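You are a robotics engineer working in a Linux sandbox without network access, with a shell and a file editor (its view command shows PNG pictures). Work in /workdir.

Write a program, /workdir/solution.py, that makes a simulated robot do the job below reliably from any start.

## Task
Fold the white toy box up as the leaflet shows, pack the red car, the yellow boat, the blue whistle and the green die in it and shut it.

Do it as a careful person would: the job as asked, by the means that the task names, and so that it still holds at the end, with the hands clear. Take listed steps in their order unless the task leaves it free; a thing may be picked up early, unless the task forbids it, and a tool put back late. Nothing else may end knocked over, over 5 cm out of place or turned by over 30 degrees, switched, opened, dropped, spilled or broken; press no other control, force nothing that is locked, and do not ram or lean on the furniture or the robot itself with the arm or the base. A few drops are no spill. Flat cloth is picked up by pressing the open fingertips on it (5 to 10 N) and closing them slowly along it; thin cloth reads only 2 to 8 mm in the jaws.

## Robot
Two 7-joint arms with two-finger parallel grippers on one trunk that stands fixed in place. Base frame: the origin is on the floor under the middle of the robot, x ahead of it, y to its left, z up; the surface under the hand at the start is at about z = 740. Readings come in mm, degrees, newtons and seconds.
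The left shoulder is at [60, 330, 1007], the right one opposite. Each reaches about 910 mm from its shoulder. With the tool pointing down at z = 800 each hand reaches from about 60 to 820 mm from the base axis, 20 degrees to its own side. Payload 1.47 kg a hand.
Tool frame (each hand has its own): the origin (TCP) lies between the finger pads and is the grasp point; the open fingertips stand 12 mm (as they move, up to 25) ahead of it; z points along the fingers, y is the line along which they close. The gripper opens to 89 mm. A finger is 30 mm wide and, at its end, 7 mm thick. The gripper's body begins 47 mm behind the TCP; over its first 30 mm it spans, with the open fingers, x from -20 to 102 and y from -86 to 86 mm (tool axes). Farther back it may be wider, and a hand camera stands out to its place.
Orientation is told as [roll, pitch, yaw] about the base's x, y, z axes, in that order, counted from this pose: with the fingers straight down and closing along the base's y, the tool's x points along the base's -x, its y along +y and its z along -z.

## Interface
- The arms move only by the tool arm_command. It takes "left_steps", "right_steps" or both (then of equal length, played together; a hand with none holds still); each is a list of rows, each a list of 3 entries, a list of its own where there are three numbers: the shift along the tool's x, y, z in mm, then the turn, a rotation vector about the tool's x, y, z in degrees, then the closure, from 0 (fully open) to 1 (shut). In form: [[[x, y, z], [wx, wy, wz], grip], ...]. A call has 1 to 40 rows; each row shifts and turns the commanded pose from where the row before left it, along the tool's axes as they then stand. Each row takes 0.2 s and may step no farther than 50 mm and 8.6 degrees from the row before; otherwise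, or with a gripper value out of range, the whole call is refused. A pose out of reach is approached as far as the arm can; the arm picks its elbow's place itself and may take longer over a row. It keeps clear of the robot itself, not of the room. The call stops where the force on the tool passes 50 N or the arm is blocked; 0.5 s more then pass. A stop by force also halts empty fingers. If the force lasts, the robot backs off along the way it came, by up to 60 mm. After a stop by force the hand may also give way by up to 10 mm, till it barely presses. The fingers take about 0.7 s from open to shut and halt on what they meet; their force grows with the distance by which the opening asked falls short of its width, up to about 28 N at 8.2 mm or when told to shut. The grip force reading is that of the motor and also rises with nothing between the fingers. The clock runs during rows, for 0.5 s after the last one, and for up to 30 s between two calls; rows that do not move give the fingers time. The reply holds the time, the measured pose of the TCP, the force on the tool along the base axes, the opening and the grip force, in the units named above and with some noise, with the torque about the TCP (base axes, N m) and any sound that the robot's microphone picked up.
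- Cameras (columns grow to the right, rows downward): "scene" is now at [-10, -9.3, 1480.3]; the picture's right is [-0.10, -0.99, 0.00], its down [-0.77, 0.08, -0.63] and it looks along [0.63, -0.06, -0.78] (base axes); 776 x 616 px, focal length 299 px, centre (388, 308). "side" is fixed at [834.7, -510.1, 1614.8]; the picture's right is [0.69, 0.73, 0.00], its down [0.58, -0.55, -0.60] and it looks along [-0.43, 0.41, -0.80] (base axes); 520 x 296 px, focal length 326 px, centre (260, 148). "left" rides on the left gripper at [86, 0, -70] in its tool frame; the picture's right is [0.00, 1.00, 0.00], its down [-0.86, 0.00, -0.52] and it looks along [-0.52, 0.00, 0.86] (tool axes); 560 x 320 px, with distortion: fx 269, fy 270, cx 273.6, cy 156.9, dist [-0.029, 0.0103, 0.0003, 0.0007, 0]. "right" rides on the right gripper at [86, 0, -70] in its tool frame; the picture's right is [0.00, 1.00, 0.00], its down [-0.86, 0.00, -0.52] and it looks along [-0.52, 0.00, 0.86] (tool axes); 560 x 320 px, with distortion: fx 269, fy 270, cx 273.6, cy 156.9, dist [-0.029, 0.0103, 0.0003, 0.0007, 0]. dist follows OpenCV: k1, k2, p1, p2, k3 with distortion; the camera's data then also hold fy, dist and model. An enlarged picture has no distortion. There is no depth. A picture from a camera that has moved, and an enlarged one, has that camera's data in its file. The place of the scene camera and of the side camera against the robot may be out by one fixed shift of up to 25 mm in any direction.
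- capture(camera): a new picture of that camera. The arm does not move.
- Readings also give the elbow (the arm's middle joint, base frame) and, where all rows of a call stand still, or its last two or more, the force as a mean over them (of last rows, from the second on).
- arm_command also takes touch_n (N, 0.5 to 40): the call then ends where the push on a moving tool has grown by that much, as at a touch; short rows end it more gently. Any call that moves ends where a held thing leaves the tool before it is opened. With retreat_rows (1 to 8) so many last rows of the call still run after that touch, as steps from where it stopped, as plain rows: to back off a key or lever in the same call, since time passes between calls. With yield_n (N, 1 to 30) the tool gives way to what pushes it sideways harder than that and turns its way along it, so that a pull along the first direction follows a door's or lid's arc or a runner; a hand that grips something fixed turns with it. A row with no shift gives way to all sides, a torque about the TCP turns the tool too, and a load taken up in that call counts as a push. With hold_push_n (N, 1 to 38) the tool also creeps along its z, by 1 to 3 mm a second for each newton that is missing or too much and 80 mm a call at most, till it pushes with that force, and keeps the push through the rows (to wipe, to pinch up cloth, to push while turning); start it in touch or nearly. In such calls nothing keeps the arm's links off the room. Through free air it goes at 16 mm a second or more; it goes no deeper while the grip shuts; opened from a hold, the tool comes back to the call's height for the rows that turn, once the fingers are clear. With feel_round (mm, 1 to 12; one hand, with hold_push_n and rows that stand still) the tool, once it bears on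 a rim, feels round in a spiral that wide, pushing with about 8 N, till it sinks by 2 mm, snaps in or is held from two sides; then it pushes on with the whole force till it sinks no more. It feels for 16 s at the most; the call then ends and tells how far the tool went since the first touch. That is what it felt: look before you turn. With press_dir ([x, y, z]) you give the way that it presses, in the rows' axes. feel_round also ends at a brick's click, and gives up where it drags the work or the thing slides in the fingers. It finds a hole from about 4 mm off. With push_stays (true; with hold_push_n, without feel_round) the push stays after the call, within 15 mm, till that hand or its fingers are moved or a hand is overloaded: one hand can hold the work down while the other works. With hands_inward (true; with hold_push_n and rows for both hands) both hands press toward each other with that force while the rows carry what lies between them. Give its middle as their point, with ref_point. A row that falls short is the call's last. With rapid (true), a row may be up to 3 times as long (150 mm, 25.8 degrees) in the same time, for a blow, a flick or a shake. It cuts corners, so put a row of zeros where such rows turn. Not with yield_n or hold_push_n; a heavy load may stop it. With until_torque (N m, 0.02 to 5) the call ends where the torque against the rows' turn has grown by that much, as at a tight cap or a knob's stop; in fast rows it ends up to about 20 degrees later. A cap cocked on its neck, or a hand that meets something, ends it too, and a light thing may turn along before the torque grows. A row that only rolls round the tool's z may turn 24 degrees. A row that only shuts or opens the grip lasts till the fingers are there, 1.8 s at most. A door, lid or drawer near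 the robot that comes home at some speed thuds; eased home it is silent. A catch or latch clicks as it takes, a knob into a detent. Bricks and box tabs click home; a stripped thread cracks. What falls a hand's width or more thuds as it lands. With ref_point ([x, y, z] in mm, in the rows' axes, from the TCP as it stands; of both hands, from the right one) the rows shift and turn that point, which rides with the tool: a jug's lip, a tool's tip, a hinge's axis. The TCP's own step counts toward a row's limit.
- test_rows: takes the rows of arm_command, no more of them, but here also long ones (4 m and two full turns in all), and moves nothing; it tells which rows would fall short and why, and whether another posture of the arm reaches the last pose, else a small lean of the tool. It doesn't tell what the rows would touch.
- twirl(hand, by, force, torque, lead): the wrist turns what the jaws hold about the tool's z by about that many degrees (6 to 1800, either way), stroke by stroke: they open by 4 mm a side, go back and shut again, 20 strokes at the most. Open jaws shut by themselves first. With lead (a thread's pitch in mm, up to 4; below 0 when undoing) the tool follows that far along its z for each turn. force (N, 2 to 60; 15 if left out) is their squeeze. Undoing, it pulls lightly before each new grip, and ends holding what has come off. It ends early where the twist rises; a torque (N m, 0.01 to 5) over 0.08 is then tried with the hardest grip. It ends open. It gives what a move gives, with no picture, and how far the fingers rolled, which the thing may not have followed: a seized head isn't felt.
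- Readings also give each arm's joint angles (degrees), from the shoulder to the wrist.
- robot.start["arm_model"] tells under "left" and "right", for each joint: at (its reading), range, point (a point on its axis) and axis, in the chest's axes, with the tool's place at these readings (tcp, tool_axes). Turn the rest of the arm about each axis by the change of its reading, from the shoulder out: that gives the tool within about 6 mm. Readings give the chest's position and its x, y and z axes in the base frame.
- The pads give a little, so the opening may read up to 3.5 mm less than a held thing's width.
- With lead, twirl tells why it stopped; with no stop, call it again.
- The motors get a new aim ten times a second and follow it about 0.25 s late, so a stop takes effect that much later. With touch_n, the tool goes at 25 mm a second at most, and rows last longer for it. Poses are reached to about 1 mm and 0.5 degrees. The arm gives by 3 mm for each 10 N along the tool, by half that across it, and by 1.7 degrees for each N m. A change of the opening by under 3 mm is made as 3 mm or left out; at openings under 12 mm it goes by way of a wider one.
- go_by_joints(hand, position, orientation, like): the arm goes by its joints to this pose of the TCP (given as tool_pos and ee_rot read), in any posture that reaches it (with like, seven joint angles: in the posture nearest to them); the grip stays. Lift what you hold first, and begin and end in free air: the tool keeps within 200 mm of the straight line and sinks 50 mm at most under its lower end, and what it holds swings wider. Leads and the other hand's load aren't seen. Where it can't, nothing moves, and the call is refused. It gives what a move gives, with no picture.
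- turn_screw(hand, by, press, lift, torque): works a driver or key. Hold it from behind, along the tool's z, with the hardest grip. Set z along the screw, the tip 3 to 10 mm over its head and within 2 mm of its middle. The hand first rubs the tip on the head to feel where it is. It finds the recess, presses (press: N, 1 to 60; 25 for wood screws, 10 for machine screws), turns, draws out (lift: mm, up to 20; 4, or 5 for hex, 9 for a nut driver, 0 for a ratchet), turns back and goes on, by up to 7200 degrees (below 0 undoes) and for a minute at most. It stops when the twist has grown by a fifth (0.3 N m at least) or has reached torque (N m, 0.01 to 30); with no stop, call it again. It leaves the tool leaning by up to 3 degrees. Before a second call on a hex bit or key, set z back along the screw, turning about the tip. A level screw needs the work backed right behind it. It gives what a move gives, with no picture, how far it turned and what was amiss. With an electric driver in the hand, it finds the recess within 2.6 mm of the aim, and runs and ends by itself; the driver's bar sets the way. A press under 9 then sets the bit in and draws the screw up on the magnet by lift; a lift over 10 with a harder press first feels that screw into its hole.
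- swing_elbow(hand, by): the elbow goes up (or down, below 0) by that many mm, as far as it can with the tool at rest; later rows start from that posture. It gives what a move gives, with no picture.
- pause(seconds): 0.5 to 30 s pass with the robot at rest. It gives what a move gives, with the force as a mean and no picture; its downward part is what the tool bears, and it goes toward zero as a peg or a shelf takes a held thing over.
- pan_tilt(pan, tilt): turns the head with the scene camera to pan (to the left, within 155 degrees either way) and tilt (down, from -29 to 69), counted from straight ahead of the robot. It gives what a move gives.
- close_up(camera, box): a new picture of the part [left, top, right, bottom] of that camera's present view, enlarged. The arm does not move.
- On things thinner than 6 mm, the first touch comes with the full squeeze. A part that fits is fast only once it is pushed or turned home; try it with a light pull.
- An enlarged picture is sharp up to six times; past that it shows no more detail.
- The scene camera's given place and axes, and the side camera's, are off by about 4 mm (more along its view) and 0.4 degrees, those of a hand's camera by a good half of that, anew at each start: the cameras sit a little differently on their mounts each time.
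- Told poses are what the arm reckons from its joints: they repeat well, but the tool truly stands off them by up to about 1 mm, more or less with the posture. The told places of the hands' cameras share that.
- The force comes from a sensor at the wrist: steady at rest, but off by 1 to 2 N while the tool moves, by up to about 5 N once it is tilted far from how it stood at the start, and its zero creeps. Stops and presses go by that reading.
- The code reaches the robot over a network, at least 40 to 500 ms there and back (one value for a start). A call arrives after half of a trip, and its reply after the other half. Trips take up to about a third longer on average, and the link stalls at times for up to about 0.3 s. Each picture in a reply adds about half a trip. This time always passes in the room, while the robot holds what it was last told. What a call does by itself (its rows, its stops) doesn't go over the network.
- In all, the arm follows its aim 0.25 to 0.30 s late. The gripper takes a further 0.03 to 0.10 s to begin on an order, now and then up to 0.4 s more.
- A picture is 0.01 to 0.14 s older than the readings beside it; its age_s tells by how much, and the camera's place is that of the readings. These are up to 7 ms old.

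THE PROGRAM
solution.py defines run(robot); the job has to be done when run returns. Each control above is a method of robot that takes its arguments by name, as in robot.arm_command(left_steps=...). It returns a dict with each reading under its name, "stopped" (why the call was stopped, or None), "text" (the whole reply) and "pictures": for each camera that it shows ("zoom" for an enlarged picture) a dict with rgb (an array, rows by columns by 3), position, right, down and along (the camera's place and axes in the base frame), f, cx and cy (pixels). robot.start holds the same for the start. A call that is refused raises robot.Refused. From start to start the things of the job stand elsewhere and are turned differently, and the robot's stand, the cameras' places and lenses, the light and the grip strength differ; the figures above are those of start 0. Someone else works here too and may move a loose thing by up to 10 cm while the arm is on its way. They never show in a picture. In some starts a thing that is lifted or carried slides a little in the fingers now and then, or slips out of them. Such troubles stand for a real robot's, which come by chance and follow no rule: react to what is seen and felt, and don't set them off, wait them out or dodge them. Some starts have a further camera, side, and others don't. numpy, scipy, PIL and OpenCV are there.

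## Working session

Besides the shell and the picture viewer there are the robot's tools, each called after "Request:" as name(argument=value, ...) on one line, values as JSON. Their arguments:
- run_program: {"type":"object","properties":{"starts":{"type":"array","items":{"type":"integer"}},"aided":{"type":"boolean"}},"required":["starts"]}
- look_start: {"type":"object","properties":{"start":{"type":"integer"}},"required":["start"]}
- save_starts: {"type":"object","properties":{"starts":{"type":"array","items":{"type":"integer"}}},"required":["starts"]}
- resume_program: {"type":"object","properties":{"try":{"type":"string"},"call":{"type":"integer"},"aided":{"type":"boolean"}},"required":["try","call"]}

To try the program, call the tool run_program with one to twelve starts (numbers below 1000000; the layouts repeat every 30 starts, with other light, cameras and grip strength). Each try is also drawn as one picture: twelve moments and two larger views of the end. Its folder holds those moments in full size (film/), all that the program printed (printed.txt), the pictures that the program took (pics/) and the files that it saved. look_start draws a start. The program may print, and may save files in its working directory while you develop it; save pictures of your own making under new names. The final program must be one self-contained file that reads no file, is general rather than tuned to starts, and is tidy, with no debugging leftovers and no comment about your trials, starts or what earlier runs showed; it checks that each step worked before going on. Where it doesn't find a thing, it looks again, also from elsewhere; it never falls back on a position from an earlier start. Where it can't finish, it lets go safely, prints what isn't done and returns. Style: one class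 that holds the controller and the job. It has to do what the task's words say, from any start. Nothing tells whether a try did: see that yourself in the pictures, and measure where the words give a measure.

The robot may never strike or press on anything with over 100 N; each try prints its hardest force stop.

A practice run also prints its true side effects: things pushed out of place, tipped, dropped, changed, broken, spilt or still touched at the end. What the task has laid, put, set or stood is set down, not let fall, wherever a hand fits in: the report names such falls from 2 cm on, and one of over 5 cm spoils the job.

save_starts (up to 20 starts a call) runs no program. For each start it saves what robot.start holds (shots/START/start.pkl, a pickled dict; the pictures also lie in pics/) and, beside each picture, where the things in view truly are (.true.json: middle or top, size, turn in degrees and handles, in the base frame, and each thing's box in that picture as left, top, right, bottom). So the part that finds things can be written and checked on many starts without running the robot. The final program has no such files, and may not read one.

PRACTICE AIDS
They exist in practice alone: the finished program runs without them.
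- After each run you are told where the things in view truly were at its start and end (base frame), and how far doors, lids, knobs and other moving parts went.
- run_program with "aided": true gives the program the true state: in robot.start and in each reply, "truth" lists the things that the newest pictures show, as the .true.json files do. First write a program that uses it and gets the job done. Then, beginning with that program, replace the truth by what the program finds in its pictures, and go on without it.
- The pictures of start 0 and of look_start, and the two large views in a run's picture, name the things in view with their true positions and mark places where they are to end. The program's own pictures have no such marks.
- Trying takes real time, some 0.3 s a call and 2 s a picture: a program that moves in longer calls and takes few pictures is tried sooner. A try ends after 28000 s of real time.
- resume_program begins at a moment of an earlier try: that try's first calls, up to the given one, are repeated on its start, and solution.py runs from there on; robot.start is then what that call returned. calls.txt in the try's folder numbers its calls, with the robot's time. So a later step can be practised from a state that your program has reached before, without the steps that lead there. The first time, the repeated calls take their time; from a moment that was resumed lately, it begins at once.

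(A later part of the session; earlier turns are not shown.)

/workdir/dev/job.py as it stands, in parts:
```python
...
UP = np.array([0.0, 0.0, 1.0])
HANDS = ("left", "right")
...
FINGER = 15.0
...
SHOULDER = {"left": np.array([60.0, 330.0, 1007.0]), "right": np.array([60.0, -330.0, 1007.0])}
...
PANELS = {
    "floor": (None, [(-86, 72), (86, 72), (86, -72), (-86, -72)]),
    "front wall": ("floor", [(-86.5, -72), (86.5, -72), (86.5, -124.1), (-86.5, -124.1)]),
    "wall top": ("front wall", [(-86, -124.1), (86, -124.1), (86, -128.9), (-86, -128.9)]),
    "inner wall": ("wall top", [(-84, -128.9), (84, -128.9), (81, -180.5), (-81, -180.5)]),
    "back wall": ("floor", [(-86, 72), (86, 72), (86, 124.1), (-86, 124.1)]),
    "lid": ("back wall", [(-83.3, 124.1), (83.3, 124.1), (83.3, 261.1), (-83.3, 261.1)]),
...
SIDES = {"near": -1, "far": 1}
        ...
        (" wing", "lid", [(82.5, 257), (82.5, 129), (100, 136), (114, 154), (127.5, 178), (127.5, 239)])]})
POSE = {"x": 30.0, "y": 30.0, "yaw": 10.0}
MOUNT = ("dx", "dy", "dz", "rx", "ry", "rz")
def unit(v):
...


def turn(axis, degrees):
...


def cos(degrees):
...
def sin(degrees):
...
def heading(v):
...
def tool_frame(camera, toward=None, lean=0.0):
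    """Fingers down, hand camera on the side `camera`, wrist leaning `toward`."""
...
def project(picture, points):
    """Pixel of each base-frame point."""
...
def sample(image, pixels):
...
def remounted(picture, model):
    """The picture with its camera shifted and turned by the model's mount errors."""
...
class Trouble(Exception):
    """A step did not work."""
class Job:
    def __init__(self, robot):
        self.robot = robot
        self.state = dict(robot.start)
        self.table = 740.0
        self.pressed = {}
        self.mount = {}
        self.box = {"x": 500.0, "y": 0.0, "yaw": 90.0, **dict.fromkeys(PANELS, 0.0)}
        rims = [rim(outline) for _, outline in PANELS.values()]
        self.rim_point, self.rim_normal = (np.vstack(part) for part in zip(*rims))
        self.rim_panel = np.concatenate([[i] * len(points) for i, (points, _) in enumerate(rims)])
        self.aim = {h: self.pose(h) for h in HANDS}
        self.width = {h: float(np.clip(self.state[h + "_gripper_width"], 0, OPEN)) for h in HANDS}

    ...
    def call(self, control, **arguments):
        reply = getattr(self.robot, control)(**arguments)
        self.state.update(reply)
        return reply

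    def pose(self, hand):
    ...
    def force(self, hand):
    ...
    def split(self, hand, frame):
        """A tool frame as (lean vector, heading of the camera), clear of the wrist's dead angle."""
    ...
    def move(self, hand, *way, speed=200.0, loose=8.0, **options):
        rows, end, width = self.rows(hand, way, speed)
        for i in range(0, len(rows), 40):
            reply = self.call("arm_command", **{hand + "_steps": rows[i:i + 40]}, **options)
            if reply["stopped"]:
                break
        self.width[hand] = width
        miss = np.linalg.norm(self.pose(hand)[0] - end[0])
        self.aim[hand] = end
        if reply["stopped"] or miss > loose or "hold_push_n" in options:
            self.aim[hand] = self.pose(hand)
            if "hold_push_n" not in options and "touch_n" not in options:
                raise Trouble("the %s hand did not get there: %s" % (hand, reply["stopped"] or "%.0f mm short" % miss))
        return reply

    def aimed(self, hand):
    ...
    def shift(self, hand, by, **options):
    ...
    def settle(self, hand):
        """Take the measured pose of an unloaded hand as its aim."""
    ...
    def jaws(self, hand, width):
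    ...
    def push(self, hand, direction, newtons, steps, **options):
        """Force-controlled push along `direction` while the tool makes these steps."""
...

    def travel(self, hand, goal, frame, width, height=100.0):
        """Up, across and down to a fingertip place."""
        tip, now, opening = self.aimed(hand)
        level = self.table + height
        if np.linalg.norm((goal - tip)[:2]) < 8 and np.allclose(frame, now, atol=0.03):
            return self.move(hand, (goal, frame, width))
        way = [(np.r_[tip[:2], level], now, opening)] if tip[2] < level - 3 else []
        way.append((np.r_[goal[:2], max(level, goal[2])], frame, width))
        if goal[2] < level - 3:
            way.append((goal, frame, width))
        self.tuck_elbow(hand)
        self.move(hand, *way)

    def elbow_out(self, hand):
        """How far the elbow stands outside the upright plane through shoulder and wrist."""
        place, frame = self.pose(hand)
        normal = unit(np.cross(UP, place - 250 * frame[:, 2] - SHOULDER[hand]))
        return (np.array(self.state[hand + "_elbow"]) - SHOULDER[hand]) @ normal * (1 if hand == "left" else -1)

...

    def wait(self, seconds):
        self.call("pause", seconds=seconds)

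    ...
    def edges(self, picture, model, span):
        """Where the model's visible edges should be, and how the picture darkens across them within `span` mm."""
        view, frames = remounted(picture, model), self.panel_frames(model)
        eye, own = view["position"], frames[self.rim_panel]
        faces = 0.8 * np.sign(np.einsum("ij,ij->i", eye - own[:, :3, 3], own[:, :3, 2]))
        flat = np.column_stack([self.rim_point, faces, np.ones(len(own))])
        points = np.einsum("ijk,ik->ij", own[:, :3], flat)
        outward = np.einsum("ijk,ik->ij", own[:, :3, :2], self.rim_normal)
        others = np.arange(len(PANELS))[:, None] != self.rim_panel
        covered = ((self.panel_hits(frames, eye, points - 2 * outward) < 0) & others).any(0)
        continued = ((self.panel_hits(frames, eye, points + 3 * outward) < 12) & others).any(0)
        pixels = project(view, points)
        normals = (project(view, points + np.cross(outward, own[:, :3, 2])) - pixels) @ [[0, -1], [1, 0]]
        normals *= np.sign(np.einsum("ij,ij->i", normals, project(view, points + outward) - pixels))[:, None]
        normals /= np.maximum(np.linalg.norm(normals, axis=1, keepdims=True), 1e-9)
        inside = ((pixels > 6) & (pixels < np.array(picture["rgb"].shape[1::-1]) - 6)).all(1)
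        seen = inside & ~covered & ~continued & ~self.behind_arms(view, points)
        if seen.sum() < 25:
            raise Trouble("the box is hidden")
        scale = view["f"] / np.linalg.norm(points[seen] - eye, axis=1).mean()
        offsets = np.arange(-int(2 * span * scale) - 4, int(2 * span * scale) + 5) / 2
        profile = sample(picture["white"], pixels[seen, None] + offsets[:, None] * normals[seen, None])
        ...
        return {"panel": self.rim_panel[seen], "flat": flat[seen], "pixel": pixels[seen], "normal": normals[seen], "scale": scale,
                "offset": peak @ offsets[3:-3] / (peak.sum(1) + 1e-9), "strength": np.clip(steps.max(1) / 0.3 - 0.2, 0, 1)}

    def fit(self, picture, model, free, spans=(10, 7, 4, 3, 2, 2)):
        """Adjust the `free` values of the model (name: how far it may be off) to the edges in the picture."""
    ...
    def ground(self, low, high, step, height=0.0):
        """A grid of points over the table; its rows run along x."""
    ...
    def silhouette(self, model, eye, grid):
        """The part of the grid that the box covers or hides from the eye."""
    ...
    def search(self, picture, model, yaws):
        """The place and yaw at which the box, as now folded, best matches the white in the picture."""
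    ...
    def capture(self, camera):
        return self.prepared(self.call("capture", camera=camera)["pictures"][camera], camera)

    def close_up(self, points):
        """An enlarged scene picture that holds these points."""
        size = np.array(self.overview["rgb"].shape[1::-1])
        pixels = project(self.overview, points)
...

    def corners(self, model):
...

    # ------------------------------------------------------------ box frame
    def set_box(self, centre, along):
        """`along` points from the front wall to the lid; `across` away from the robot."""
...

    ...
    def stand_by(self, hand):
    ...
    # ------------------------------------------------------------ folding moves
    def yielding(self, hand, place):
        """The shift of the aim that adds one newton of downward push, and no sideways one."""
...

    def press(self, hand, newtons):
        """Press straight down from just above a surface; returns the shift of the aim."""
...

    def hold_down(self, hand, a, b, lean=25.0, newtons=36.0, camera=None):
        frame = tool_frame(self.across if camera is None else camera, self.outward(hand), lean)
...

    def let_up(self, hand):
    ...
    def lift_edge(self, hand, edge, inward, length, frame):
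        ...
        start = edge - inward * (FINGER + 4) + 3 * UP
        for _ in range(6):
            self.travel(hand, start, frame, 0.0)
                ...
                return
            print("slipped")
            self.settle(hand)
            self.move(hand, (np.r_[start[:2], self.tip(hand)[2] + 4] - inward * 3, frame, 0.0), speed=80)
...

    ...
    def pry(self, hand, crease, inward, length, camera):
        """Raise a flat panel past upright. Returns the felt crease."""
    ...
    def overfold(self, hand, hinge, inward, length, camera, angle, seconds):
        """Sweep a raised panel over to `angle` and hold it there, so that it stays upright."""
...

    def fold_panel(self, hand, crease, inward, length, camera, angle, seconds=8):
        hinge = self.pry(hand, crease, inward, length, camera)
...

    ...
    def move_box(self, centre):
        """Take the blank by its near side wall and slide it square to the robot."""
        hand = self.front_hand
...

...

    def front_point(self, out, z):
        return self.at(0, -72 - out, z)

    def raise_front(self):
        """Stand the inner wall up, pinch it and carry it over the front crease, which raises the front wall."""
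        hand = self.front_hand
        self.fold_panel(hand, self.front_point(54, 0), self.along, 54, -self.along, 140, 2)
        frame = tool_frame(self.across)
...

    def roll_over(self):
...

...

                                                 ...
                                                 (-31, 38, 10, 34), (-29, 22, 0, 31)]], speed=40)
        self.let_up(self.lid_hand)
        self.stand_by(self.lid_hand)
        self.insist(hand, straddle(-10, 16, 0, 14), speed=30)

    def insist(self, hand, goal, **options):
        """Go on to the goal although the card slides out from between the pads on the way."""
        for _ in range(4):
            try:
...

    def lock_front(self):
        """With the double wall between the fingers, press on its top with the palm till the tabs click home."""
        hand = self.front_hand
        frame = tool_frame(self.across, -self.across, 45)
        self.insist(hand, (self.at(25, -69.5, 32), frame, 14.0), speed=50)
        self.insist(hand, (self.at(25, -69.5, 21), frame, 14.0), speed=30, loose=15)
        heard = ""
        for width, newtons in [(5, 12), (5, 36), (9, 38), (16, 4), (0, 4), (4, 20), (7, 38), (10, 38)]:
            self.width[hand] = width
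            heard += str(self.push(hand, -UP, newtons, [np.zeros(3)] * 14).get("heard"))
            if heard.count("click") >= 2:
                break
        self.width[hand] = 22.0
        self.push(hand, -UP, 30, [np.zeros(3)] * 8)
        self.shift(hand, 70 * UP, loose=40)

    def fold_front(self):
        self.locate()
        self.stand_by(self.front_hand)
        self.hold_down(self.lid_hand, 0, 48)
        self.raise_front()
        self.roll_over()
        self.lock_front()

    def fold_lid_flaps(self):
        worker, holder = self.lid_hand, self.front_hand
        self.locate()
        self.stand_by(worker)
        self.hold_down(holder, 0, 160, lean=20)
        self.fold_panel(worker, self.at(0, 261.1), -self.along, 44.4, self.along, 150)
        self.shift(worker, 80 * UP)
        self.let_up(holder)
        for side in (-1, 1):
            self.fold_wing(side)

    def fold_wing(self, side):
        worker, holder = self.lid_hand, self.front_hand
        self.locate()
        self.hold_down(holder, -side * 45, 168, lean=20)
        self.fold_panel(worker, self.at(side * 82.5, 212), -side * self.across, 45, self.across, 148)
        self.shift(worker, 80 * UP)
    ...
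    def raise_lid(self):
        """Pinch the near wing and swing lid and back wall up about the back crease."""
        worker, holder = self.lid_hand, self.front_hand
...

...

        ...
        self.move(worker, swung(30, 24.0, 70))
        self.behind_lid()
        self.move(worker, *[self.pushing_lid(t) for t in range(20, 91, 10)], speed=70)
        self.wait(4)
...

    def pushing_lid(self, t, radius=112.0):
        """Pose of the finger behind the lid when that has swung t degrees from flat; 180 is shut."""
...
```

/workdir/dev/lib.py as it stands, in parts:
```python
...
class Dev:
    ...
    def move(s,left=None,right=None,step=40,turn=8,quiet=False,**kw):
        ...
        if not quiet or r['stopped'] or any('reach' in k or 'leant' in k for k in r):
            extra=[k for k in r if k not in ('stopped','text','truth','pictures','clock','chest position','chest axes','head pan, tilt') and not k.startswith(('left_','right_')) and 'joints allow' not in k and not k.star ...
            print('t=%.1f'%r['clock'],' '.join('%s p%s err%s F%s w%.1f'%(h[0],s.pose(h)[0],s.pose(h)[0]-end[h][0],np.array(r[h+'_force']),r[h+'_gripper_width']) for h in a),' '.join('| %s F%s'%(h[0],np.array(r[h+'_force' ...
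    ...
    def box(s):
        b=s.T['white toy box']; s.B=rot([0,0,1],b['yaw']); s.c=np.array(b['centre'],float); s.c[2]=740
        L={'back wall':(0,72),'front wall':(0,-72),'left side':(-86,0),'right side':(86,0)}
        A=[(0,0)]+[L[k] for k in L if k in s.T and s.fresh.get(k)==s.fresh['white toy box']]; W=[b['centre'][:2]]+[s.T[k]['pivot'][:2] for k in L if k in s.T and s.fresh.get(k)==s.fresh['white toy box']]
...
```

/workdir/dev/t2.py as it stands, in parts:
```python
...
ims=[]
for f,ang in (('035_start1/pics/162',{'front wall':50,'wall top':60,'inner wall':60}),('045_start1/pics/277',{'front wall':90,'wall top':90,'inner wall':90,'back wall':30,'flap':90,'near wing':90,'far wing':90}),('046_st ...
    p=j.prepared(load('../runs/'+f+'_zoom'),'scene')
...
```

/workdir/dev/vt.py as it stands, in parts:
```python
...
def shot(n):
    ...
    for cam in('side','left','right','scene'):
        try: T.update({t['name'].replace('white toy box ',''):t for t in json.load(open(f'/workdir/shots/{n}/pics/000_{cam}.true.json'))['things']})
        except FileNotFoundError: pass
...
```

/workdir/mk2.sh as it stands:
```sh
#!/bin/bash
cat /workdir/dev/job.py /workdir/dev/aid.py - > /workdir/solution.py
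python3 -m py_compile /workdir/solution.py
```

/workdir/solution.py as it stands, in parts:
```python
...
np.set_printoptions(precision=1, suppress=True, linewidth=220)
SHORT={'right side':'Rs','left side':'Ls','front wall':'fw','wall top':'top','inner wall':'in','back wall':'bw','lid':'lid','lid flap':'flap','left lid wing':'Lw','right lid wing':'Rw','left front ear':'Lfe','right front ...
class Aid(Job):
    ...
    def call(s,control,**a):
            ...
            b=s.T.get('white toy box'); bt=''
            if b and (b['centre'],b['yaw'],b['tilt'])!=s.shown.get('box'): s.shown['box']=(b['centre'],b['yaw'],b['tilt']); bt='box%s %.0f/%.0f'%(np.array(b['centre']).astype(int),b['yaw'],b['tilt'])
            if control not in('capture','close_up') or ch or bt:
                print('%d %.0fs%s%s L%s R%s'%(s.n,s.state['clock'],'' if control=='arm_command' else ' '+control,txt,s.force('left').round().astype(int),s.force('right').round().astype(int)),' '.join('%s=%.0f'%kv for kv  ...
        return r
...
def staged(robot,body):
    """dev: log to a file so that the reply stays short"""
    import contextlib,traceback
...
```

View /workdir/dev/m.png

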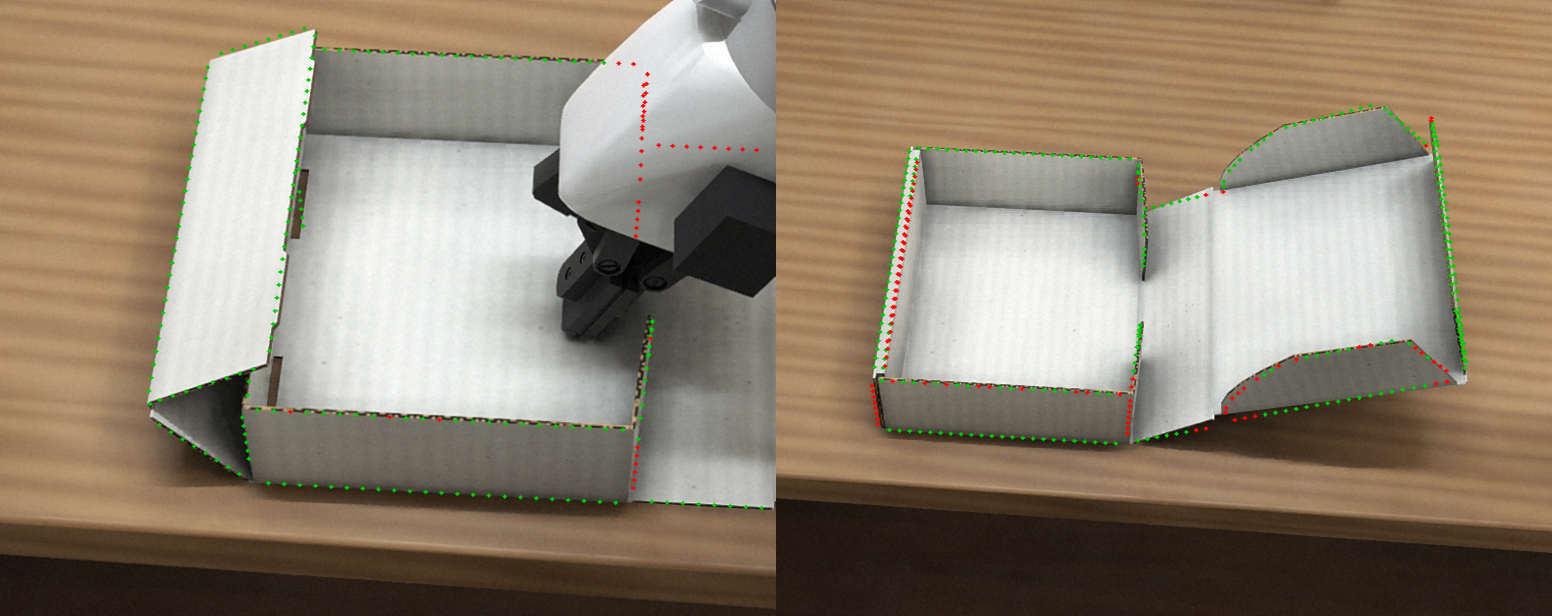

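```bash
cd /workdir; python3 - <<'EOF'
s=open('dev/job.py').read()
head=s[:s.index('    # ------------------------------------------------------------ box frame')]
old=s[s.index('    # ------------------------------------------------------------ box frame'):]
def part(a,b): return old[old.index('    def '+a):old.index('    def '+b)]
head=head.replace('"back wall": ("floor",','"back wall": (None,')
head=head.replace('''POSE = {''','''# Each toy's length, width and height, its hue from and to, and its place in the box.
TOYS = {"red car": ((52, 28, 19), (-15, 14), (32, -22)), "yellow boat": ((55, 26, 20), (39, 68), (-32, -21)),
        "blue whistle": ((48, 24, 17), (175, 230), (32, 38)), "green die": ((20, 20, 20), (75, 135), (-32, 38))}
POSE = {''')
head=head.replace('''        self.mount = {}
''','''        self.mount = {}
        self.gains = {}
        self.toys = {}
        self.clicks = 0
''')
head=head.replace('''        self.state.update(reply)
''','''        self.state.update(reply)
        self.clicks += str(reply.get("heard")).count("click")
''')
head=head.replace('''    def travel(self, hand, goal, frame, width, height=100.0):
        """Up, across and down to a fingertip place."""
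        tip, now, opening = self.aimed(hand)
        level = self.table + height
''','''    def travel(self, hand, goal, frame, width, height=100.0):
        """Up, across the box and down to a fingertip place."""
        tip, now, opening = self.aimed(hand)
        level = max(self.table + height, self.corners(self.box)[:, 2].max() + 40)
''')
head=head.replace('''    def elbow_out(''','''    def within_reach(self, hand, tip, frame):
        """The frame, leant toward the shoulder as far as the arm needs to reach the tip."""
        axis = np.cross(UP, SHOULDER[hand] - tip)
        for lean in range(0, 46, 2):
            leant = turn(axis, lean) @ frame
            if np.linalg.norm(tip - 271 * leant[:, 2] - SHOULDER[hand]) < 705:
                break
        return leant

    def nearest_hand(self, place):
        return min(HANDS, key=lambda hand: np.linalg.norm(place[:2] - SHOULDER[hand][:2]))

    def elbow_out(''')
head=head.replace('''    def wait(self''','''    def rest(self, hand):
        """Take the arm up out of the scene camera's way, elbow up and hand camera ahead."""
        self.call("go_by_joints", hand=hand, position=[400.0, SHOULDER[hand][1] * 0.95, self.table + 320],
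                  orientation=[0.0, 0.0, 180.0], like=[0.0, 0.0, 0.0, 100.0, 0.0, 75.0, 0.0])
        self.settle(hand)

    def wait(self''')
body='''    def set_box(self, model):
        """`along` points from the front wall to the lid; `across` away from the robot."""
        self.box = model
        self.centre = np.array([model["x"], model["y"], self.table])
        self.along = np.array([cos(model["yaw"]), sin(model["yaw"]), 0.0])
        self.across = np.cross(self.along, UP) * np.sign(self.along[1])
        self.front_hand, self.lid_hand = HANDS if self.along[1] < 0 else HANDS[::-1]

    def at(self, a, b, z=0.0):
        return self.centre + a * self.across + b * self.along + z * UP

    def outward(self, hand):
        return self.along if hand == self.lid_hand else -self.along

    def box_picture(self, model):
        corners = self.corners(model)
        return self.close_up(np.vstack([corners + [45, 45, 0], corners - [45, 45, 0], corners + 90 * UP]))

    def follow(self, picture, model, moved):
        """The model fitted to the picture; the `moved` panels may stand at any angle."""
        if moved:
            model = self.fit(picture, model, POSE, spans=(8, 4, 3))
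        for name in moved:
            angles = np.arange(-4.0, 125, 3)
            merits = [self.support(picture, {**model, name: angle}, name) - 0.002 * abs(angle - model[name]) for angle in angles]
            model = {**model, name: angles[np.argmax(merits)]}
        free = {name: 6.0 if name in moved else 1.5 for name in PANELS if name in moved or model[name] > 15}
        return self.fit(picture, model, {**POSE, **free}, spans=(4, 3, 2, 2) if moved else (10, 7, 4, 3, 2, 2))

    def locate(self, *moved):
        """Find the box again; it is sought all over the table if it is not where it was."""
        model = self.box
        for attempt in range(3):
            picture = self.box_picture(model)
            model = self.follow(picture, model, moved)
            if self.support(picture, model) > 0.62:
                return self.set_box(model)
            if attempt == 1:
                for hand in HANDS:
                    self.withdraw(hand)
                    self.rest(hand)
            whole = self.capture("scene")
            model = self.search(whole, self.box, self.box["yaw"] + np.arange(-45, 46, 3))
            model = self.fit(whole, model, POSE, spans=(16, 10, 7, 5))
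        raise Trouble("the box cannot be made out")

    # ------------------------------------------------------------ survey
    def survey(self):
        """Find the blank, feel the table's height and tie the scene camera to the arms."""
        for hand in HANDS:
            self.rest(hand)
        self.overview = self.capture("scene")
        model = self.search(self.overview, self.box, range(0, 360, 3))
        model = self.fit(self.overview, model, {**POSE, "dz": 20.0}, spans=(20, 14, 10, 7, 5))
        self.mount = {"dz": model.pop("dz")}
        self.overview = remounted(self.overview, self.mount)
        self.set_box(model)
        self.locate()
        self.feel_table()
        for _ in range(3):
            self.locate()
            before = self.centre
            views = [view for hand in HANDS for view in self.hand_views(hand)]
            self.locate()
            if len(views) > 1 and np.linalg.norm(self.centre - before) < 2:
                break
        else:
            raise Trouble("the hand cameras do not find the blank")
        self.set_box({**self.box, **{key: np.mean([model[key] for _, model in views]) for key in POSE}})
        picture = self.box_picture(self.box)
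        model = self.fit(picture, self.box, {"dx": 30.0, "dy": 30.0}, spans=(45, 35, 25, 16, 10))
        model = self.fit(picture, model, dict(zip(MOUNT, (15, 15, 15, 0.4, 0.4, 0.4))))
        self.mount = {key: self.mount.get(key, 0.0) + model[key] for key in MOUNT}
        self.overview = self.capture("scene")
        for picture in [self.overview] + [picture for picture, _ in views]:
            floor = np.array([[self.at(a, b, 2) for a in range(-70, 71, 10)] for b in range(-50, 110, 10)])
            colours = sample(picture["rgb"], project(picture, floor)).reshape(-1, 3)
            self.gains[picture["camera"]] = 1 / np.percentile(colours, 70, axis=0).astype(np.float32)
        self.map_table([picture for picture, _ in views])

    def feel_table(self):
        hand = self.nearest_hand(self.centre)
        self.travel(hand, self.at(-20, 20, 35), tool_frame([1, 0]), 0.0)
        if not self.shift(hand, -60 * UP, speed=25, touch_n=6)["stopped"]:
            raise Trouble("the finger does not meet the blank")
        self.table = self.tip(hand)[2] - 1.6
        self.shift(hand, 60 * UP)
        self.rest(hand)

    def hand_views(self, hand):
        """Two looks at the blank from opposite sides, in whose mean the hand camera's own error cancels."""
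        over = self.at(-50, 60, 200)
        reach = over[:2] - SHOULDER[hand][:2]
        over[:2] -= unit(reach) * max(np.linalg.norm(reach) - 600, 0)
        views = []
        for side in (-1, 1):
            self.travel(hand, over, tool_frame([0, side]), 0.0)
            self.wait(0.5)
            picture = self.capture(hand)
            model = self.fit(picture, self.box, POSE, spans=(45, 35, 25, 16, 10, 7))
            model = self.fit(picture, model, {**POSE, **dict(zip(MOUNT, (0.1, 0.1, 3, 0.25, 0.25, 0.01)))}, spans=(7, 5, 4, 3, 3))
            if self.support(picture, model) > 0.7:
                views.append((picture, model))
        self.rest(hand)
        return views if len(views) == 2 else []

    def colours(self, picture, grid):
        """Hue, saturation and brightness over the grid, with the card as white."""
        return cv2.cvtColor(sample(picture["rgb"], project(picture, grid)) * self.gains[picture["camera"]], cv2.COLOR_RGB2HSV)

    def bare(self, picture, grid):
        """Where the grid has the colour of the table round the blank."""
        colours = self.colours(picture, grid)
        card = self.silhouette(self.box, picture["position"], grid)
        around = (cv2.dilate(card, np.ones((25, 25))) > card) & (colours[..., 2] > 0.1)
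        hue, saturation, value = np.median(colours[around], axis=0)
        alike = (abs(colours[..., 0] - hue) < 10) & (abs(colours[..., 1] - saturation) < 0.18) & (colours[..., 2] > 0.55 * value)
        return cv2.medianBlur(alike.astype(np.uint8), 5)

    def map_table(self, hand_pictures):
        """Find the table's near edge, the toys, and how far each spot is from anything else."""
        grid = self.ground((50, self.centre[1] - 250), (self.centre[0] + 100, self.centre[1] + 250), 2.0)
        starts = []
        for picture in hand_pictures:
            bare = cv2.morphologyEx(self.bare(picture, grid), cv2.MORPH_OPEN, np.ones((5, 15)))
            starts += list(grid[bare.argmax(0), 0, 0][bare.any(0)])
        self.edge = np.percentile(starts, 25)
        self.grid = self.ground((100, -700), (1100, 700), 4.0)
        free = self.bare(self.overview, self.grid) | cv2.dilate(self.silhouette(self.box, self.overview["position"], self.grid), np.ones((5, 5)))
        self.toy_ground = free.copy()
        for name in TOYS:
            free[np.linalg.norm(self.grid - self.find_toy(name)[0], axis=-1) < 48] = 1
        row = np.searchsorted(self.grid[:, 0, 0], self.edge + 16)
        free[:row] = free[row]
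        blocked = cv2.morphologyEx(1 - free, cv2.MORPH_OPEN, np.ones((3, 3)))
        self.room = 4 * cv2.distanceTransform(1 - blocked, cv2.DIST_L2, 5)

    def on_map(self, layer, places):
        cells = np.clip((np.asarray(places)[..., :2] - self.grid[0, 0, :2]) / 4, 0, np.array(layer.shape) - 1).round().astype(int)
        return layer[cells[..., 0], cells[..., 1]]

    # ------------------------------------------------------------ toys
    def toy_blobs(self, picture, name, low, high, step):
        """Patches with a toy's colour, the likeliest first, as (misfit in size, middle, long axis)."""
        (length, width, height), (first, last), _ = TOYS[name]
        grid = self.ground(low, high, step, 0.6 * height)
        hue, saturation, value = cv2.split(self.colours(picture, grid))
        mask = ((hue - first) % 360 < last - first) & (saturation > (0.4 if first < 45 else 0.22)) & (value > 0.2)
        mask = cv2.morphologyEx(cv2.medianBlur(mask.astype(np.uint8), 3), cv2.MORPH_CLOSE, np.ones((int(7 / step) | 1,) * 2))
        blobs = []
        for contour in cv2.findContours(mask, cv2.RETR_EXTERNAL, cv2.CHAIN_APPROX_NONE)[0]:
            (column, row), sides, angle = cv2.minAreaRect(contour)
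            angle += 90 * (sides[1] > sides[0])
            middle = np.r_[grid[0, 0, :2] + step * np.array([row, column]), self.table]
            axis, ray = np.array([sin(angle), cos(angle), 0.0]), middle - picture["position"]
            smear = 0.5 * height * abs(np.array([ray @ axis, ray @ np.cross(UP, axis)]) / ray[2])
            size = step * (np.sort(sides)[::-1] + 1)
            blobs.append((abs(np.log(size / (smear + [length, width]))).sum(), middle, axis))
        return sorted(blobs, key=lambda blob: blob[0])

    def sighting(self, picture, name, near, radius):
        """A toy's middle and long axis if the picture shows it within `radius` of a place."""
        blobs = self.toy_blobs(picture, name, near[:2] - radius, near[:2] + radius, 1.0)
        return blobs[0][1:] if blobs and blobs[0][0] < 0.65 else None

    def find_toy(self, name):
        """Seek a toy with the scene camera and, if that fails, with the hand cameras."""
        low, high = (self.edge - 10, -650), (1000, 650)
        blobs = [blob for blob in self.toy_blobs(self.capture("scene"), name, low, high, 2.0) if blob[0] < 2]
        among_things = cv2.blur(1.0 - self.toy_ground, (31, 31))
        for _, middle, _ in sorted(blobs, key=lambda blob: blob[0] + 3 * self.on_map(among_things, blob[1]))[:2]:
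            picture = self.close_up(middle + 70 * np.array([[1, 1, 0], [1, -1, 0], [-1, 1, 0], [-1, -1, 0]]))
            if found := self.sighting(picture, name, middle, 60):
                self.toys[name] = found
                return found
        for y in sorted((-300, -100, 100, 300), key=lambda y: abs(y - self.toys.get(name, [self.centre])[0][1])):
            over = np.array([self.edge + 280, y, self.table + 260])
            hand = self.nearest_hand(over)
            self.travel(hand, over, self.within_reach(hand, over, tool_frame([1, 0], [-1, 0, 0], 15)), 0.0)
            found = self.sighting(self.capture(hand), name, over, 300)
            self.rest(hand)
            if found:
                self.toys[name] = found
                return found
        raise Trouble("the %s is not to be seen" % name)

    def grip_on(self, hand, name):
        """The fingertip place and frame that take a toy by its width, clear of what is round it."""
        (length, width, _), (middle, axis) = TOYS[name][0], self.toys[name]
        others = [place for other, (place, _) in self.toys.items() if other != name]

        def trouble(camera):
            jaw = np.cross(UP, camera)
            body = np.maximum(45 - self.on_map(self.room, middle + np.array([45 * jaw, -45 * jaw, 90 * camera])), 0).sum()
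            fingers = sum(max(42 - np.linalg.norm(middle + side * 30 * jaw - place), 0) for place in others for side in (-1, 1))
            return body + fingers + 0.05 * abs(heading(camera)) + 100 * (abs(heading(camera)) > 130)

        camera = min((turn(UP, t) @ axis for t in range(0, 360, 90 if length == width else 180)), key=trouble)
        away = max((turn(UP, t)[:, 0] for t in range(90, 271, 15)), key=lambda way: self.on_map(self.room, middle + 50 * way))
        away = away if middle[1] > 0 else away
        frame = tool_frame(camera, away, np.clip((100 - self.on_map(self.room, middle)) * 0.4, 0, 15))
        frame = self.within_reach(hand, middle + 60 * UP, frame)
        return middle + UP * (3 + FINGER * abs(frame[2, 0]) + (width / 2 + 10) * abs(frame[2, 1])), frame

    def pick(self, name):
        """Take a toy up. Returns the hand that holds it."""
        opening = TOYS[name][0][1] + 24.0
        hand = self.nearest_hand(self.find_toy(name)[0])
        for _ in range(3):
            tip, frame = self.grip_on(hand, name)
            self.travel(hand, tip - 90 * frame[:, 2], self.within_reach(hand, tip - 90 * frame[:, 2], frame), opening)
            found = self.sighting(self.capture(hand), name, tip, 150)
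            if not found:
                raise Trouble("the hand camera does not show the " + name)
            self.toys[name] = found
            if np.linalg.norm((found[0] - tip)[:2]) < 12:
                break
        tip, frame = self.grip_on(hand, name)
        self.move(hand, (tip - 60 * frame[:, 2], frame, opening), (tip - 28 * frame[:, 2], frame, opening), speed=120)
        if self.move(hand, (tip, frame, opening), speed=25, touch_n=7)["stopped"]:
            raise Trouble("a finger met something beside the " + name)
        if self.jaws(hand, 0.0) < 10:
            raise Trouble("the fingers missed the " + name)
        return hand

    def carry(self, hand, stops, height):
        """Carry a toy low by way of these places and set it down on the last."""
        tip, frame, _ = self.aimed(hand)
        level = self.table + height
        upright = min((tool_frame([0, side]) for side in (-1, 1) if side * stops[-1][1] < 250),
                      key=lambda goal: abs(self.split(hand, goal)[3] - self.split(hand, frame)[3]))
        tips = [np.r_[stop[:2], level] for stop in stops]
        way = [(tip - frame[:, 2] * (level - tip[2]) / -frame[2, 2], frame, 0.0)]
        way += [(stop, self.within_reach(hand, stop, upright), 0.0) for stop in tips]
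        self.move(hand, *way, (stops[-1] + 22 * UP, way[-1][1], 0.0), speed=150)
        if self.state[hand + "_gripper_width"] < 10:
            raise Trouble("the toy slipped out")
        self.set_down(hand, stops[-1][2])

    def set_down(self, hand, surface):
        self.shift(hand, UP * (surface - 1 - self.aimed(hand)[0][2]), speed=20, touch_n=4)
        self.jaws(hand, self.state[hand + "_gripper_width"] + 12)
        self.shift(hand, 85 * UP)

    def clear_away(self, name, crowding):
        """Move a toy that lies in the blank's way to the nearest free spot."""
        def attempt():
            hand = self.pick(name)
            spots, here = self.grid[::3, ::3].reshape(-1, 3), self.toys[name][0]
            lacks = [90 - self.on_map(crowding, spots), 95 - self.on_map(self.room, spots), self.edge + 70 - spots[:, 0],
                     abs(np.linalg.norm((spots - SHOULDER[hand])[:, :2], axis=1) - 480) - 200]
            lacks += [85 - np.linalg.norm(spots - place, axis=1) for other, (place, _) in self.toys.items() if other != name]
            self.carry(hand, [spots[np.argmin(np.linalg.norm(spots - here, axis=1) + 30 * np.maximum(lacks, 0).sum(0))]], 50)

        self.achieve("the %s is in the way" % name, attempt, lambda: self.on_map(crowding, self.find_toy(name)[0]) > 72, tries=6)

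    def packed(self, name):
        offset = self.find_toy(name)[0] - self.centre
        return abs(offset @ self.across) < 70 and abs(offset @ self.along) < 58

    def pack(self, name):
        def attempt():
            self.locate()
            hand = self.pick(name)
            a, b = TOYS[name][2]
            offset = self.toys[name][0] - self.centre
            stops = []
            if offset @ self.along > 40:
                stops = [self.at(155, 10)] if offset @ self.across > 155 else [self.at(155, 290), self.at(155, 10)]
                if offset @ self.across < 100 and offset @ self.along < 280:
                    stops.insert(0, self.at(offset @ self.across, 290))
            self.carry(hand, stops + [self.at(a, b, 1.6)], 72)

        self.achieve("the %s is not in the box" % name, attempt, lambda: self.packed(name), tries=6)

    # ------------------------------------------------------------ making room
    def work_place(self):
        """Where to fold: square to the robot, clear of the leaflet, the near wing well on or off the table."""
        y = -50 * np.sign(self.along[1])

        def cost(x):
            far_side = [(x + 138, y + b * np.sign(self.along[1])) for b in range(-140, 261, 20)]
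            depth = x - self.edge
            return abs(x - 500) + 10 * max(95 - self.on_map(self.room, far_side).min(), 0) + 1000 * (depth < 96 or 116 < depth < 148)

        return {"x": min(np.arange(self.edge, self.edge + 300, 2), key=cost), "y": y, "yaw": 90 * np.sign(self.along[1])}

    def slide_way(self, goal):
        """The box's poses on the way to the goal."""
        change = {key: goal[key] - self.box[key] for key in POSE}
        change["yaw"] = (change["yaw"] + 180) % 360 - 180
        return [{**self.box, **{key: self.box[key] + change[key] * share for key in POSE}} for share in np.linspace(0, 1, 9)]

    def make_room(self, goal):
        swept = np.bitwise_or.reduce([self.silhouette(model, 1e5 * UP, self.grid) for model in self.slide_way(goal)])
        crowding = 4 * cv2.distanceTransform(1 - swept, cv2.DIST_L2, 5)
        for name in TOYS:
            self.clear_away(name, crowding)

    def slide_box(self, goal):
        """Take the blank by its near side wall and slide it to the work place."""
        def attempt():
            hand, lean = self.front_hand, -4.0
            tip, frame = self.at(-86 - 20 * sin(lean), 0, 21), tool_frame(self.outward(hand), -self.across, lean)
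            self.travel(hand, tip, frame, 36.0)
            self.pinch(hand)
            way = []
            for model in self.slide_way(goal)[1:]:
                spin = turn(UP, model["yaw"] - self.box["yaw"])
                way.append(([model["x"], model["y"], self.table] + spin @ (tip - self.centre), spin @ frame, 0.0))
            self.move(hand, *way, speed=60)
            self.jaws(hand, 36.0)
            self.set_box(model)

        def done():
            self.locate()
            return np.linalg.norm(self.centre[:2] - [goal["x"], goal["y"]]) < 6 and abs(self.along[0]) < 0.04

        self.achieve("the blank is not at the work place", attempt, done)

    # ------------------------------------------------------------ steps and their checks
    def withdraw(self, hand):
        """Let go of whatever the hand holds or presses and take it to its side of the box."""
        if hand in self.pressed:
            self.let_up(hand)
        side = np.sign(SHOULDER[hand][1])
        tip = self.aimed(hand)[0]
        if tip[1] * side < 280 or tip[2] < self.table + 160:
            goal = np.array([max(self.centre[0] - 80, 380), side * 300, self.table + 200])
            self.travel(hand, goal, tool_frame([1, 0]), self.width[hand], 130)

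    def recover(self, hand):
        """After a mishap: set down or release what is between the fingers and rise."""
        self.pressed.pop(hand, None)
        self.settle(hand)
        opening = self.state[hand + "_gripper_width"]
        if self.width[hand] == 0 and opening > 10:
            self.set_down(hand, self.table)
        elif self.tip(hand)[2] < self.table + 150:
            self.jaws(hand, max(opening, 12.0))
            self.shift(hand, -60 * self.aim[hand][1][:, 2], speed=80, loose=60)

    def achieve(self, shortfall, attempt, done, tries=4):
        """Repeat an attempt till the look that follows it shows the step done."""
        for _ in range(tries):
            if done():
                return
            try:
                attempt()
            except Trouble as trouble:
                print("Trying again:", trouble)
                for hand in HANDS:
                    self.recover(hand)
            for hand in sorted(HANDS, key=lambda hand: hand in self.pressed):
                self.withdraw(hand)
        if not done():
            raise Trouble(shortfall)

    def crease(self, least, attempt, *names):
        """Fold till these panels stand at the `least` angle or more."""
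        def done():
            self.locate(*names)
            return min(self.box[name] for name in names) >= least

        self.achieve("the %s will not stay up" % " or ".join(names), attempt, done)

    # ------------------------------------------------------------ folding moves
'''
body+=part('yielding','hold_down')
body+='''    def hold_down(self, hand, a, b, lean=25.0, newtons=36.0):
        """Pin the box with a fingertip, and see that it still lies where it was seen."""
        for _ in range(3):
            before, tip = self.centre, self.at(a, b, 5 + 7 * sin(lean))
            self.travel(hand, tip, self.within_reach(hand, tip, tool_frame(self.across, self.outward(hand), lean)), 0.0)
            self.pressed[hand] = self.press(hand, newtons)
            self.locate()
            if hand in self.pressed and np.linalg.norm(self.centre - before) < 8:
                return
            self.withdraw(hand)
        raise Trouble("the box does not lie still")

    def pinch(self, hand):
        if self.jaws(hand, 0.0) < 0.8:
            raise Trouble("the fingers missed the card")

'''
body+=part('let_up','fold_panel').replace('            print("slipped")\n','').replace('for _ in range(6):','for _ in range(4):')
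body+='''    def fold_panel(self, hand, name, crease, inward, length, camera, angle, seconds=8):
        if self.box[name] < 55:
            crease = self.pry(hand, crease, inward, length, camera)
        else:
            self.travel(hand, crease - inward * (length + FINGER) + UP * 0.65 * length, tool_frame(camera), 0.0)
            angle += 5
        self.overfold(hand, crease, inward, length, camera, angle, seconds)
        self.box[name] = 88.0

    def fold_side(self, side):
        name, sign = side + " side", SIDES[side]

        def attempt():
            holder = self.nearest_hand(self.centre) if side == "near" else self.lid_hand
            worker, end = HANDS[holder == "left"], self.outward(holder) @ self.along
            if -8 < self.at(sign * 138.3, -20 * end)[0] - self.edge < 15 and self.box[name] < 55:
                self.hold_down(holder, 0, 50, lean=0, newtons=10)
                self.push(holder, -UP, 10, [np.array([-4.0, 0, 0])] * 12)
                self.pressed[holder] = -6 * UP
                return
            self.hold_down(holder, -sign * 50, 40 * end)
            self.fold_panel(worker, name, self.at(sign * 86, -20 * end), -sign * self.across, 52.3, self.across, 152)

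        self.crease(82, attempt, name)

    def fold_ear(self, hand, side, end, angle):
        """Sweep an ear in about its upright crease and hold it there."""
        frame = tool_frame(self.across)

        def touching(t):
            a, b = 86 - 38 * sin(t) + 16 * cos(t), 69.7 + 38 * cos(t) + 16 * sin(t)
            return self.at(side * a, end * b, 14), frame, 0.0

        self.travel(hand, *touching(-34))
        self.move(hand, *[touching(t) for t in np.linspace(0, angle, 11)], speed=70)
        self.wait(8)
        self.move(hand, *[touching(t) for t in (125, 105, 85, 62)], speed=100)
        self.shift(hand, 60 * UP)

    def fold_ears(self, which, end):
        holder, worker = (self.front_hand, self.lid_hand)[::end]
        ears = {"%s %s ear" % (side, which): sign for side, sign in SIDES.items()}

        def attempt():
            self.hold_down(holder, 0, -end * 45, lean=20, newtons=12)
            for name, sign in ears.items():
                if self.box[name] < 86:
                    self.fold_ear(worker, sign, end, 153 if self.box[name] < 55 else 160)
                    self.box[name] = 90.0

        self.crease(85, attempt, *ears)

'''
body+=part('front_point','lock_front').replace('self.fold_panel(hand, self.front_point','self.fold_panel(hand, "inner wall", self.front_point').replace('''        self.let_up(self.lid_hand)
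        self.stand_by(self.lid_hand)
''','''        self.withdraw(self.lid_hand)
''')
body+='''    def lock_front(self):
        """With the double wall between the fingers, press on its top with the palm till the tabs click home."""
        hand = self.front_hand
        frame = tool_frame(self.across, -self.across, 45)
        self.insist(hand, (self.at(25, -69.5, 32), frame, 14.0), speed=50)
        self.insist(hand, (self.at(25, -69.5, 21), frame, 14.0), speed=30, loose=15)
        for width, newtons in [(5, 12), (5, 36), (9, 38), (16, 4), (0, 4), (4, 20), (7, 38), (10, 38)]:
            self.width[hand] = width
            self.push(hand, -UP, newtons, [np.zeros(3)] * 14)
            if self.clicks >= 2:
                break
        self.width[hand] = 22.0
        self.push(hand, -UP, 30, [np.zeros(3)] * 8)
        self.shift(hand, 70 * UP, loose=40)

    def fold_front(self):
        walls = ("front wall", "wall top", "inner wall")
        self.clicks = 0

        def attempt():
            self.hold_down(self.lid_hand, 0, 48)
            if self.box["front wall"] < 35:
                self.raise_front()
            self.box.update(zip(walls, (52.0, 50.0, 50.0)))
            self.roll_over()
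            self.box.update(zip(walls, (89.5, 82.0, 98.0)))
            self.lock_front()

        def done():
            self.locate(*() if self.clicks >= 2 else walls)
            return self.clicks >= 2

        self.achieve("the front wall's tabs have not clicked into their slots", attempt, done)

    def swing_tray(self, *angles):
        """Take the tray by its near wall and turn it about the back crease through these angles."""
        hand = self.lid_hand

        def swung(t, width, back=0.0):
            spin = turn(np.cross(UP, self.along), t)
            frame = spin @ tool_frame(-self.along, -self.along, 25)
            return self.at(-86, 72, 0.8) + spin @ (UP * 27 - self.along * 82) - back * frame[:, 2], frame, width

        now = self.box["floor"]
        self.travel(hand, *swung(now, 30.0, 55))
        self.move(hand, swung(now, 30.0), speed=80)
        self.pinch(hand)
        for angle in angles:
            self.move(hand, *[swung(t, 0.0) for t in np.linspace(now, angle, 10)[1:]], speed=50, loose=15)
            now = angle
        self.jaws(hand, 24.0)
        self.move(hand, swung(now, 24.0, 60))

    def fold_back(self):
        """Fold the back crease. The tray is the part that rises, so the lid's flaps stay on the table to be pried up."""
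        def attempt():
            self.swing_tray(90, 50)
            self.box["floor"] = 48.0

        self.crease(35, attempt, "floor")

    def fold_wing(self, side):
        name, sign = side + " wing", SIDES[side]

        def attempt():
            self.hold_down(self.front_hand, -sign * 45, 168, lean=20)
            self.fold_panel(self.lid_hand, name, self.at(sign * 82.5, 212), -sign * self.across, 45, self.across, 148)

        self.crease(84, attempt, name)

    def fold_flap(self):
        def attempt():
            self.hold_down(self.front_hand, 0, 164, lean=20)
            self.fold_panel(self.lid_hand, "flap", self.at(0, 261.1), -self.along, 44.4, self.along, 150)

        self.crease(84, attempt, "flap")

    def stand_tray(self):
        """Lower the tray onto the table, which raises the lid."""
        def attempt():
            self.swing_tray(0)
            self.box.update({"back wall": self.box["floor"] - 5, "floor": 0.0})

        def done():
            self.locate("floor", "back wall")
            return self.box["floor"] < 5

        self.achieve("the tray does not stand on the table", attempt, done)

'''
body+=part('pushing_lid','behind_lid')
body+='''    def shut_lid(self):
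        """Swing the lid over while a fingertip on the front wall holds the box and guides the flap in; then press it home."""
        worker, holder = self.lid_hand, self.front_hand
        frame = tool_frame(-self.along, -self.along, 20)
        self.travel(holder, self.at(20, -64, 59) + FINGER * frame[:, 0], frame, 0.0)
        self.pressed[holder] = self.press(holder, 20)
        tip, frame, width = self.pushing_lid(20)
        self.travel(worker, tip + 25 * self.along, frame, width)
        self.move(worker, *[self.pushing_lid(t) for t in [*range(20, 141, 15), *range(146, 171, 6)]], speed=70)
        self.box.update({"back wall": 88.0, "lid": 88.0})
        self.withdraw(holder)
        self.move(worker, *[self.pushing_lid(t) for t in (174, 177, 180)], speed=30)
        self.shift(worker, 30 * UP)
        self.press_lid()

    def press_lid(self):
        hand = self.lid_hand
        self.travel(hand, self.at(0, -52, 72), tool_frame(self.across), 0.0)
        self.move(hand, (self.at(0, -52, 47), tool_frame(self.across), 0.0), speed=20)
        self.wait(25)
        self.shift(hand, 25 * UP, speed=20)

    def shut(self):
        def attempt():
            self.press_lid() if self.lid_gap() < 15 else self.shut_lid()

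        def done():
            self.locate("back wall", "lid")
            return self.lid_gap() < 4

        self.achieve("the lid is not shut", attempt, done)

    def lid_gap(self):
        """How far the lid's front edge stands above the front wall."""
        if self.box["back wall"] < 75:
            return np.inf
        return 52.1 * (sin(self.box["back wall"]) - 1) + 137 * sin(self.box["back wall"] + self.box["lid"])

    # ------------------------------------------------------------ the job
    def place_blank(self):
        goal = self.work_place()
        self.make_room(goal)
        self.fold_side("near")
        self.make_room(goal)
        self.slide_box(goal)

    def steps(self):
        return [("find the blank and the toys", self.survey),
                ("fold up the near side", self.place_blank),
                ("fold up the far side", lambda: self.fold_side("far")),
                ("fold in the front ears", lambda: self.fold_ears("front", -1)),
                ("fold in the back ears", lambda: self.fold_ears("back", 1)),
                ("fold and lock the front wall", self.fold_front),
                ("fold up the back wall and lid", self.fold_back),
                ("fold the lid's flap", self.fold_flap),
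                *[("fold the %s wing" % side, lambda side=side: self.fold_wing(side)) for side in SIDES],
                ("stand the box on its floor", self.stand_tray),
                *[("pack the " + name, lambda name=name: self.pack(name)) for name in TOYS],
                ("shut the lid", self.shut)]
'''
open('dev/job.py','w').write(head+body)
EOF
cat > dev/aid.py <<'EOF'


np.set_printoptions(precision=1, suppress=True, linewidth=220)
SHORT={'right side':'Rs','left side':'Ls','front wall':'fw','wall top':'top','inner wall':'in','back wall':'bw','lid':'lid','lid flap':'flap','left lid wing':'Lw','right lid wing':'Rw','left front ear':'Lfe','right front ear':'Rfe','left back ear':'Lbe','right back ear':'Rbe'}
MINE={'floor':'tilt','front wall':'fw','wall top':'top','inner wall':'in','back wall':'bw','lid':'lid','flap':'flap','near side':'ns','far side':'fs','near front ear':'nfe','far front ear':'ffe','near back ear':'nbe','far back ear':'fbe','near wing':'nw','far wing':'fw_'}
KEEP=('table','mount','gains','toys','box','edge','clicks','aim','width','pressed')
import pickle,base64,zlib,os
class Aid(Job):
    """dev: the job with a log; the truth is only printed, never used"""
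    def __init__(s,robot):
        s.T={}; s.n=0; s.shown={}; s.sup=0
        super().__init__(robot); s.note(robot.start)
    def note(s,r):
        for t in r.get('truth') or []: s.T[t['name'].replace('white toy box ','')]=t
    def call(s,control,**a):
        r=super().call(control,**a); s.n+=1; s.note(r)
        extra=[(k[:40],str(r[k])[:120]) for k in r if k not in ('stopped','text','truth','pictures','clock','chest position','chest axes','head pan, tilt') and not k.startswith(('left_','right_')) and 'joints allow' not in k and not k.startswith('stop')]
        hs=[h for h in HANDS if h+'_steps' in a or a.get('hand')==h]
        txt=''
        for h in hs:
            t=s.tip(h)
            if hasattr(s,'centre'): t=np.array([(t-s.centre)@v for v in (s.across,s.along,UP)])
            txt+=' %s%s w%.1f e%.0f'%(h[0],t,s.state[h+'_gripper_width'],abs(s.state[h+'_elbow'][1]))
        ch={SHORT[k]:t['now'] for k,t in s.T.items() if 'now' in t and abs(t['now']-s.shown.get(k,0))>.9}
        for k,t in s.T.items():
            if 'now' in t and SHORT[k] in ch: s.shown[k]=t['now']
        b=s.T.get('white toy box'); bt=''
        if b and (b['centre'],b['yaw'],b['tilt'])!=s.shown.get('box'): s.shown['box']=(b['centre'],b['yaw'],b['tilt']); bt='box%s %.0f/%.0f'%(np.array(b['centre']).astype(int),b['yaw'],b['tilt'])
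        if control not in('capture','close_up') or ch or bt:
            print('%d %.0fs%s%s L%s R%s'%(s.n,s.state['clock'],'' if control=='arm_command' else ' '+control,txt,s.force('left').round().astype(int),s.force('right').round().astype(int)),' '.join('%s=%.0f'%kv for kv in ch.items()),bt,(r.get('stopped') or '')[:70],extra or '')
        return r
    def angles(s):
        print('ANGLES',' '.join('%s=%.1f'%(SHORT[k],s.T[k]['now']) for k in SHORT if k in s.T))
    def support(s,picture,model,panels=PANELS):
        v=super().support(picture,model,panels)
        if panels is PANELS:
            b=s.T.get('white toy box'); err=''
            if b and model['floor']<5: err='err%s'%np.array([model['x']-b['centre'][0],model['y']-b['centre'][1],(model['yaw']-90-b['yaw']+180)%360-180])
            print('  SEE %d %s %.2f'%(s.n,picture['camera'],v),np.array([model[k] for k in POSE]),err,' '.join('%s=%.0f'%(MINE[k],model[k]) for k in PANELS if abs(model[k])>2))
            im=picture['rgb'].copy(); e=s.edges(picture,model,1.5)
            for q,w in zip(e['pixel'],e['strength']): cv2.circle(im,tuple(((q-.5)*16).astype(int)),24,(0,200,0) if w>.5 else (255,0,0),-1,cv2.LINE_AA,4)
            cv2.imwrite('fit%03d.jpg'%s.n,im[:,:,::-1])
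        return v
    def sighting(s,picture,name,near,radius):
        bl=s.toy_blobs(picture,name,near[:2]-radius,near[:2]+radius,1.0); t=s.T.get(name)
        if bl: print('  TOY %d %s %s misfit %s'%(s.n,picture['camera'],name,' '.join('%.2f'%b[0] for b in bl[:2])),bl[0][1][:2],'' if not t else 'err%s'%np.r_[bl[0][1][:2]-t['centre'][:2],(heading(bl[0][2])-t['yaw']+90)%180-90])
        else: print('  TOY none',name)
        return super().sighting(picture,name,near,radius)
    def save(s,i):
        d={k:v for k,v in s.__dict__.items() if k not in('robot','state','T','shown','n') and not k.startswith('rim')}
        d['overview']={k:(v*0 if k in('rgb','white') else v) for k,v in s.overview.items()}
        d['grid']=None; d['room']=s.room.clip(0,250).astype(np.uint8)
        open('state%02d.txt'%i,'w').write(base64.b64encode(zlib.compress(pickle.dumps(d))).decode())
    def load(s,text):
        s.__dict__.update(pickle.loads(zlib.decompress(base64.b64decode(text)))); s.grid=s.ground((100,-700),(1100,700),4.0); s.room=s.room.astype(np.float32)
    def play(s,first=0,last=99):
        for i,(name,step) in enumerate(s.steps()):
            if first<=i<=last:
                print('STEP %d at call %d: %s'%(i,s.n,name),flush=True); step(); s.save(i+1)
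                if i==0:
                    print('  table %.1f edge %.0f mount'%(s.table,s.edge),np.array([s.mount[k] for k in MOUNT]),'goal',s.work_place())
                    cv2.imwrite('room.png',s.room.clip(0,255).astype(np.uint8)[::-1,::-1])
        print('END at call',s.n)


def staged(robot,body):
    """dev: log to a file so that the reply stays short"""
    import contextlib,traceback
    with open('log.txt','w') as f, contextlib.redirect_stdout(f):
        j=Aid(robot)
        try: body(j)
        except Exception:
            print(traceback.format_exc()[-700:])
            try: j.box_picture(j.box)
            except Exception: pass
        j.angles()
    print(''.join(open('log.txt').readlines()[-2:]))
def run(robot): staged(robot,body)
EOF
./mk2.sh <<'EOF'
def body(j): j.play(0,0)
EOF
```

```text
(no output)
```

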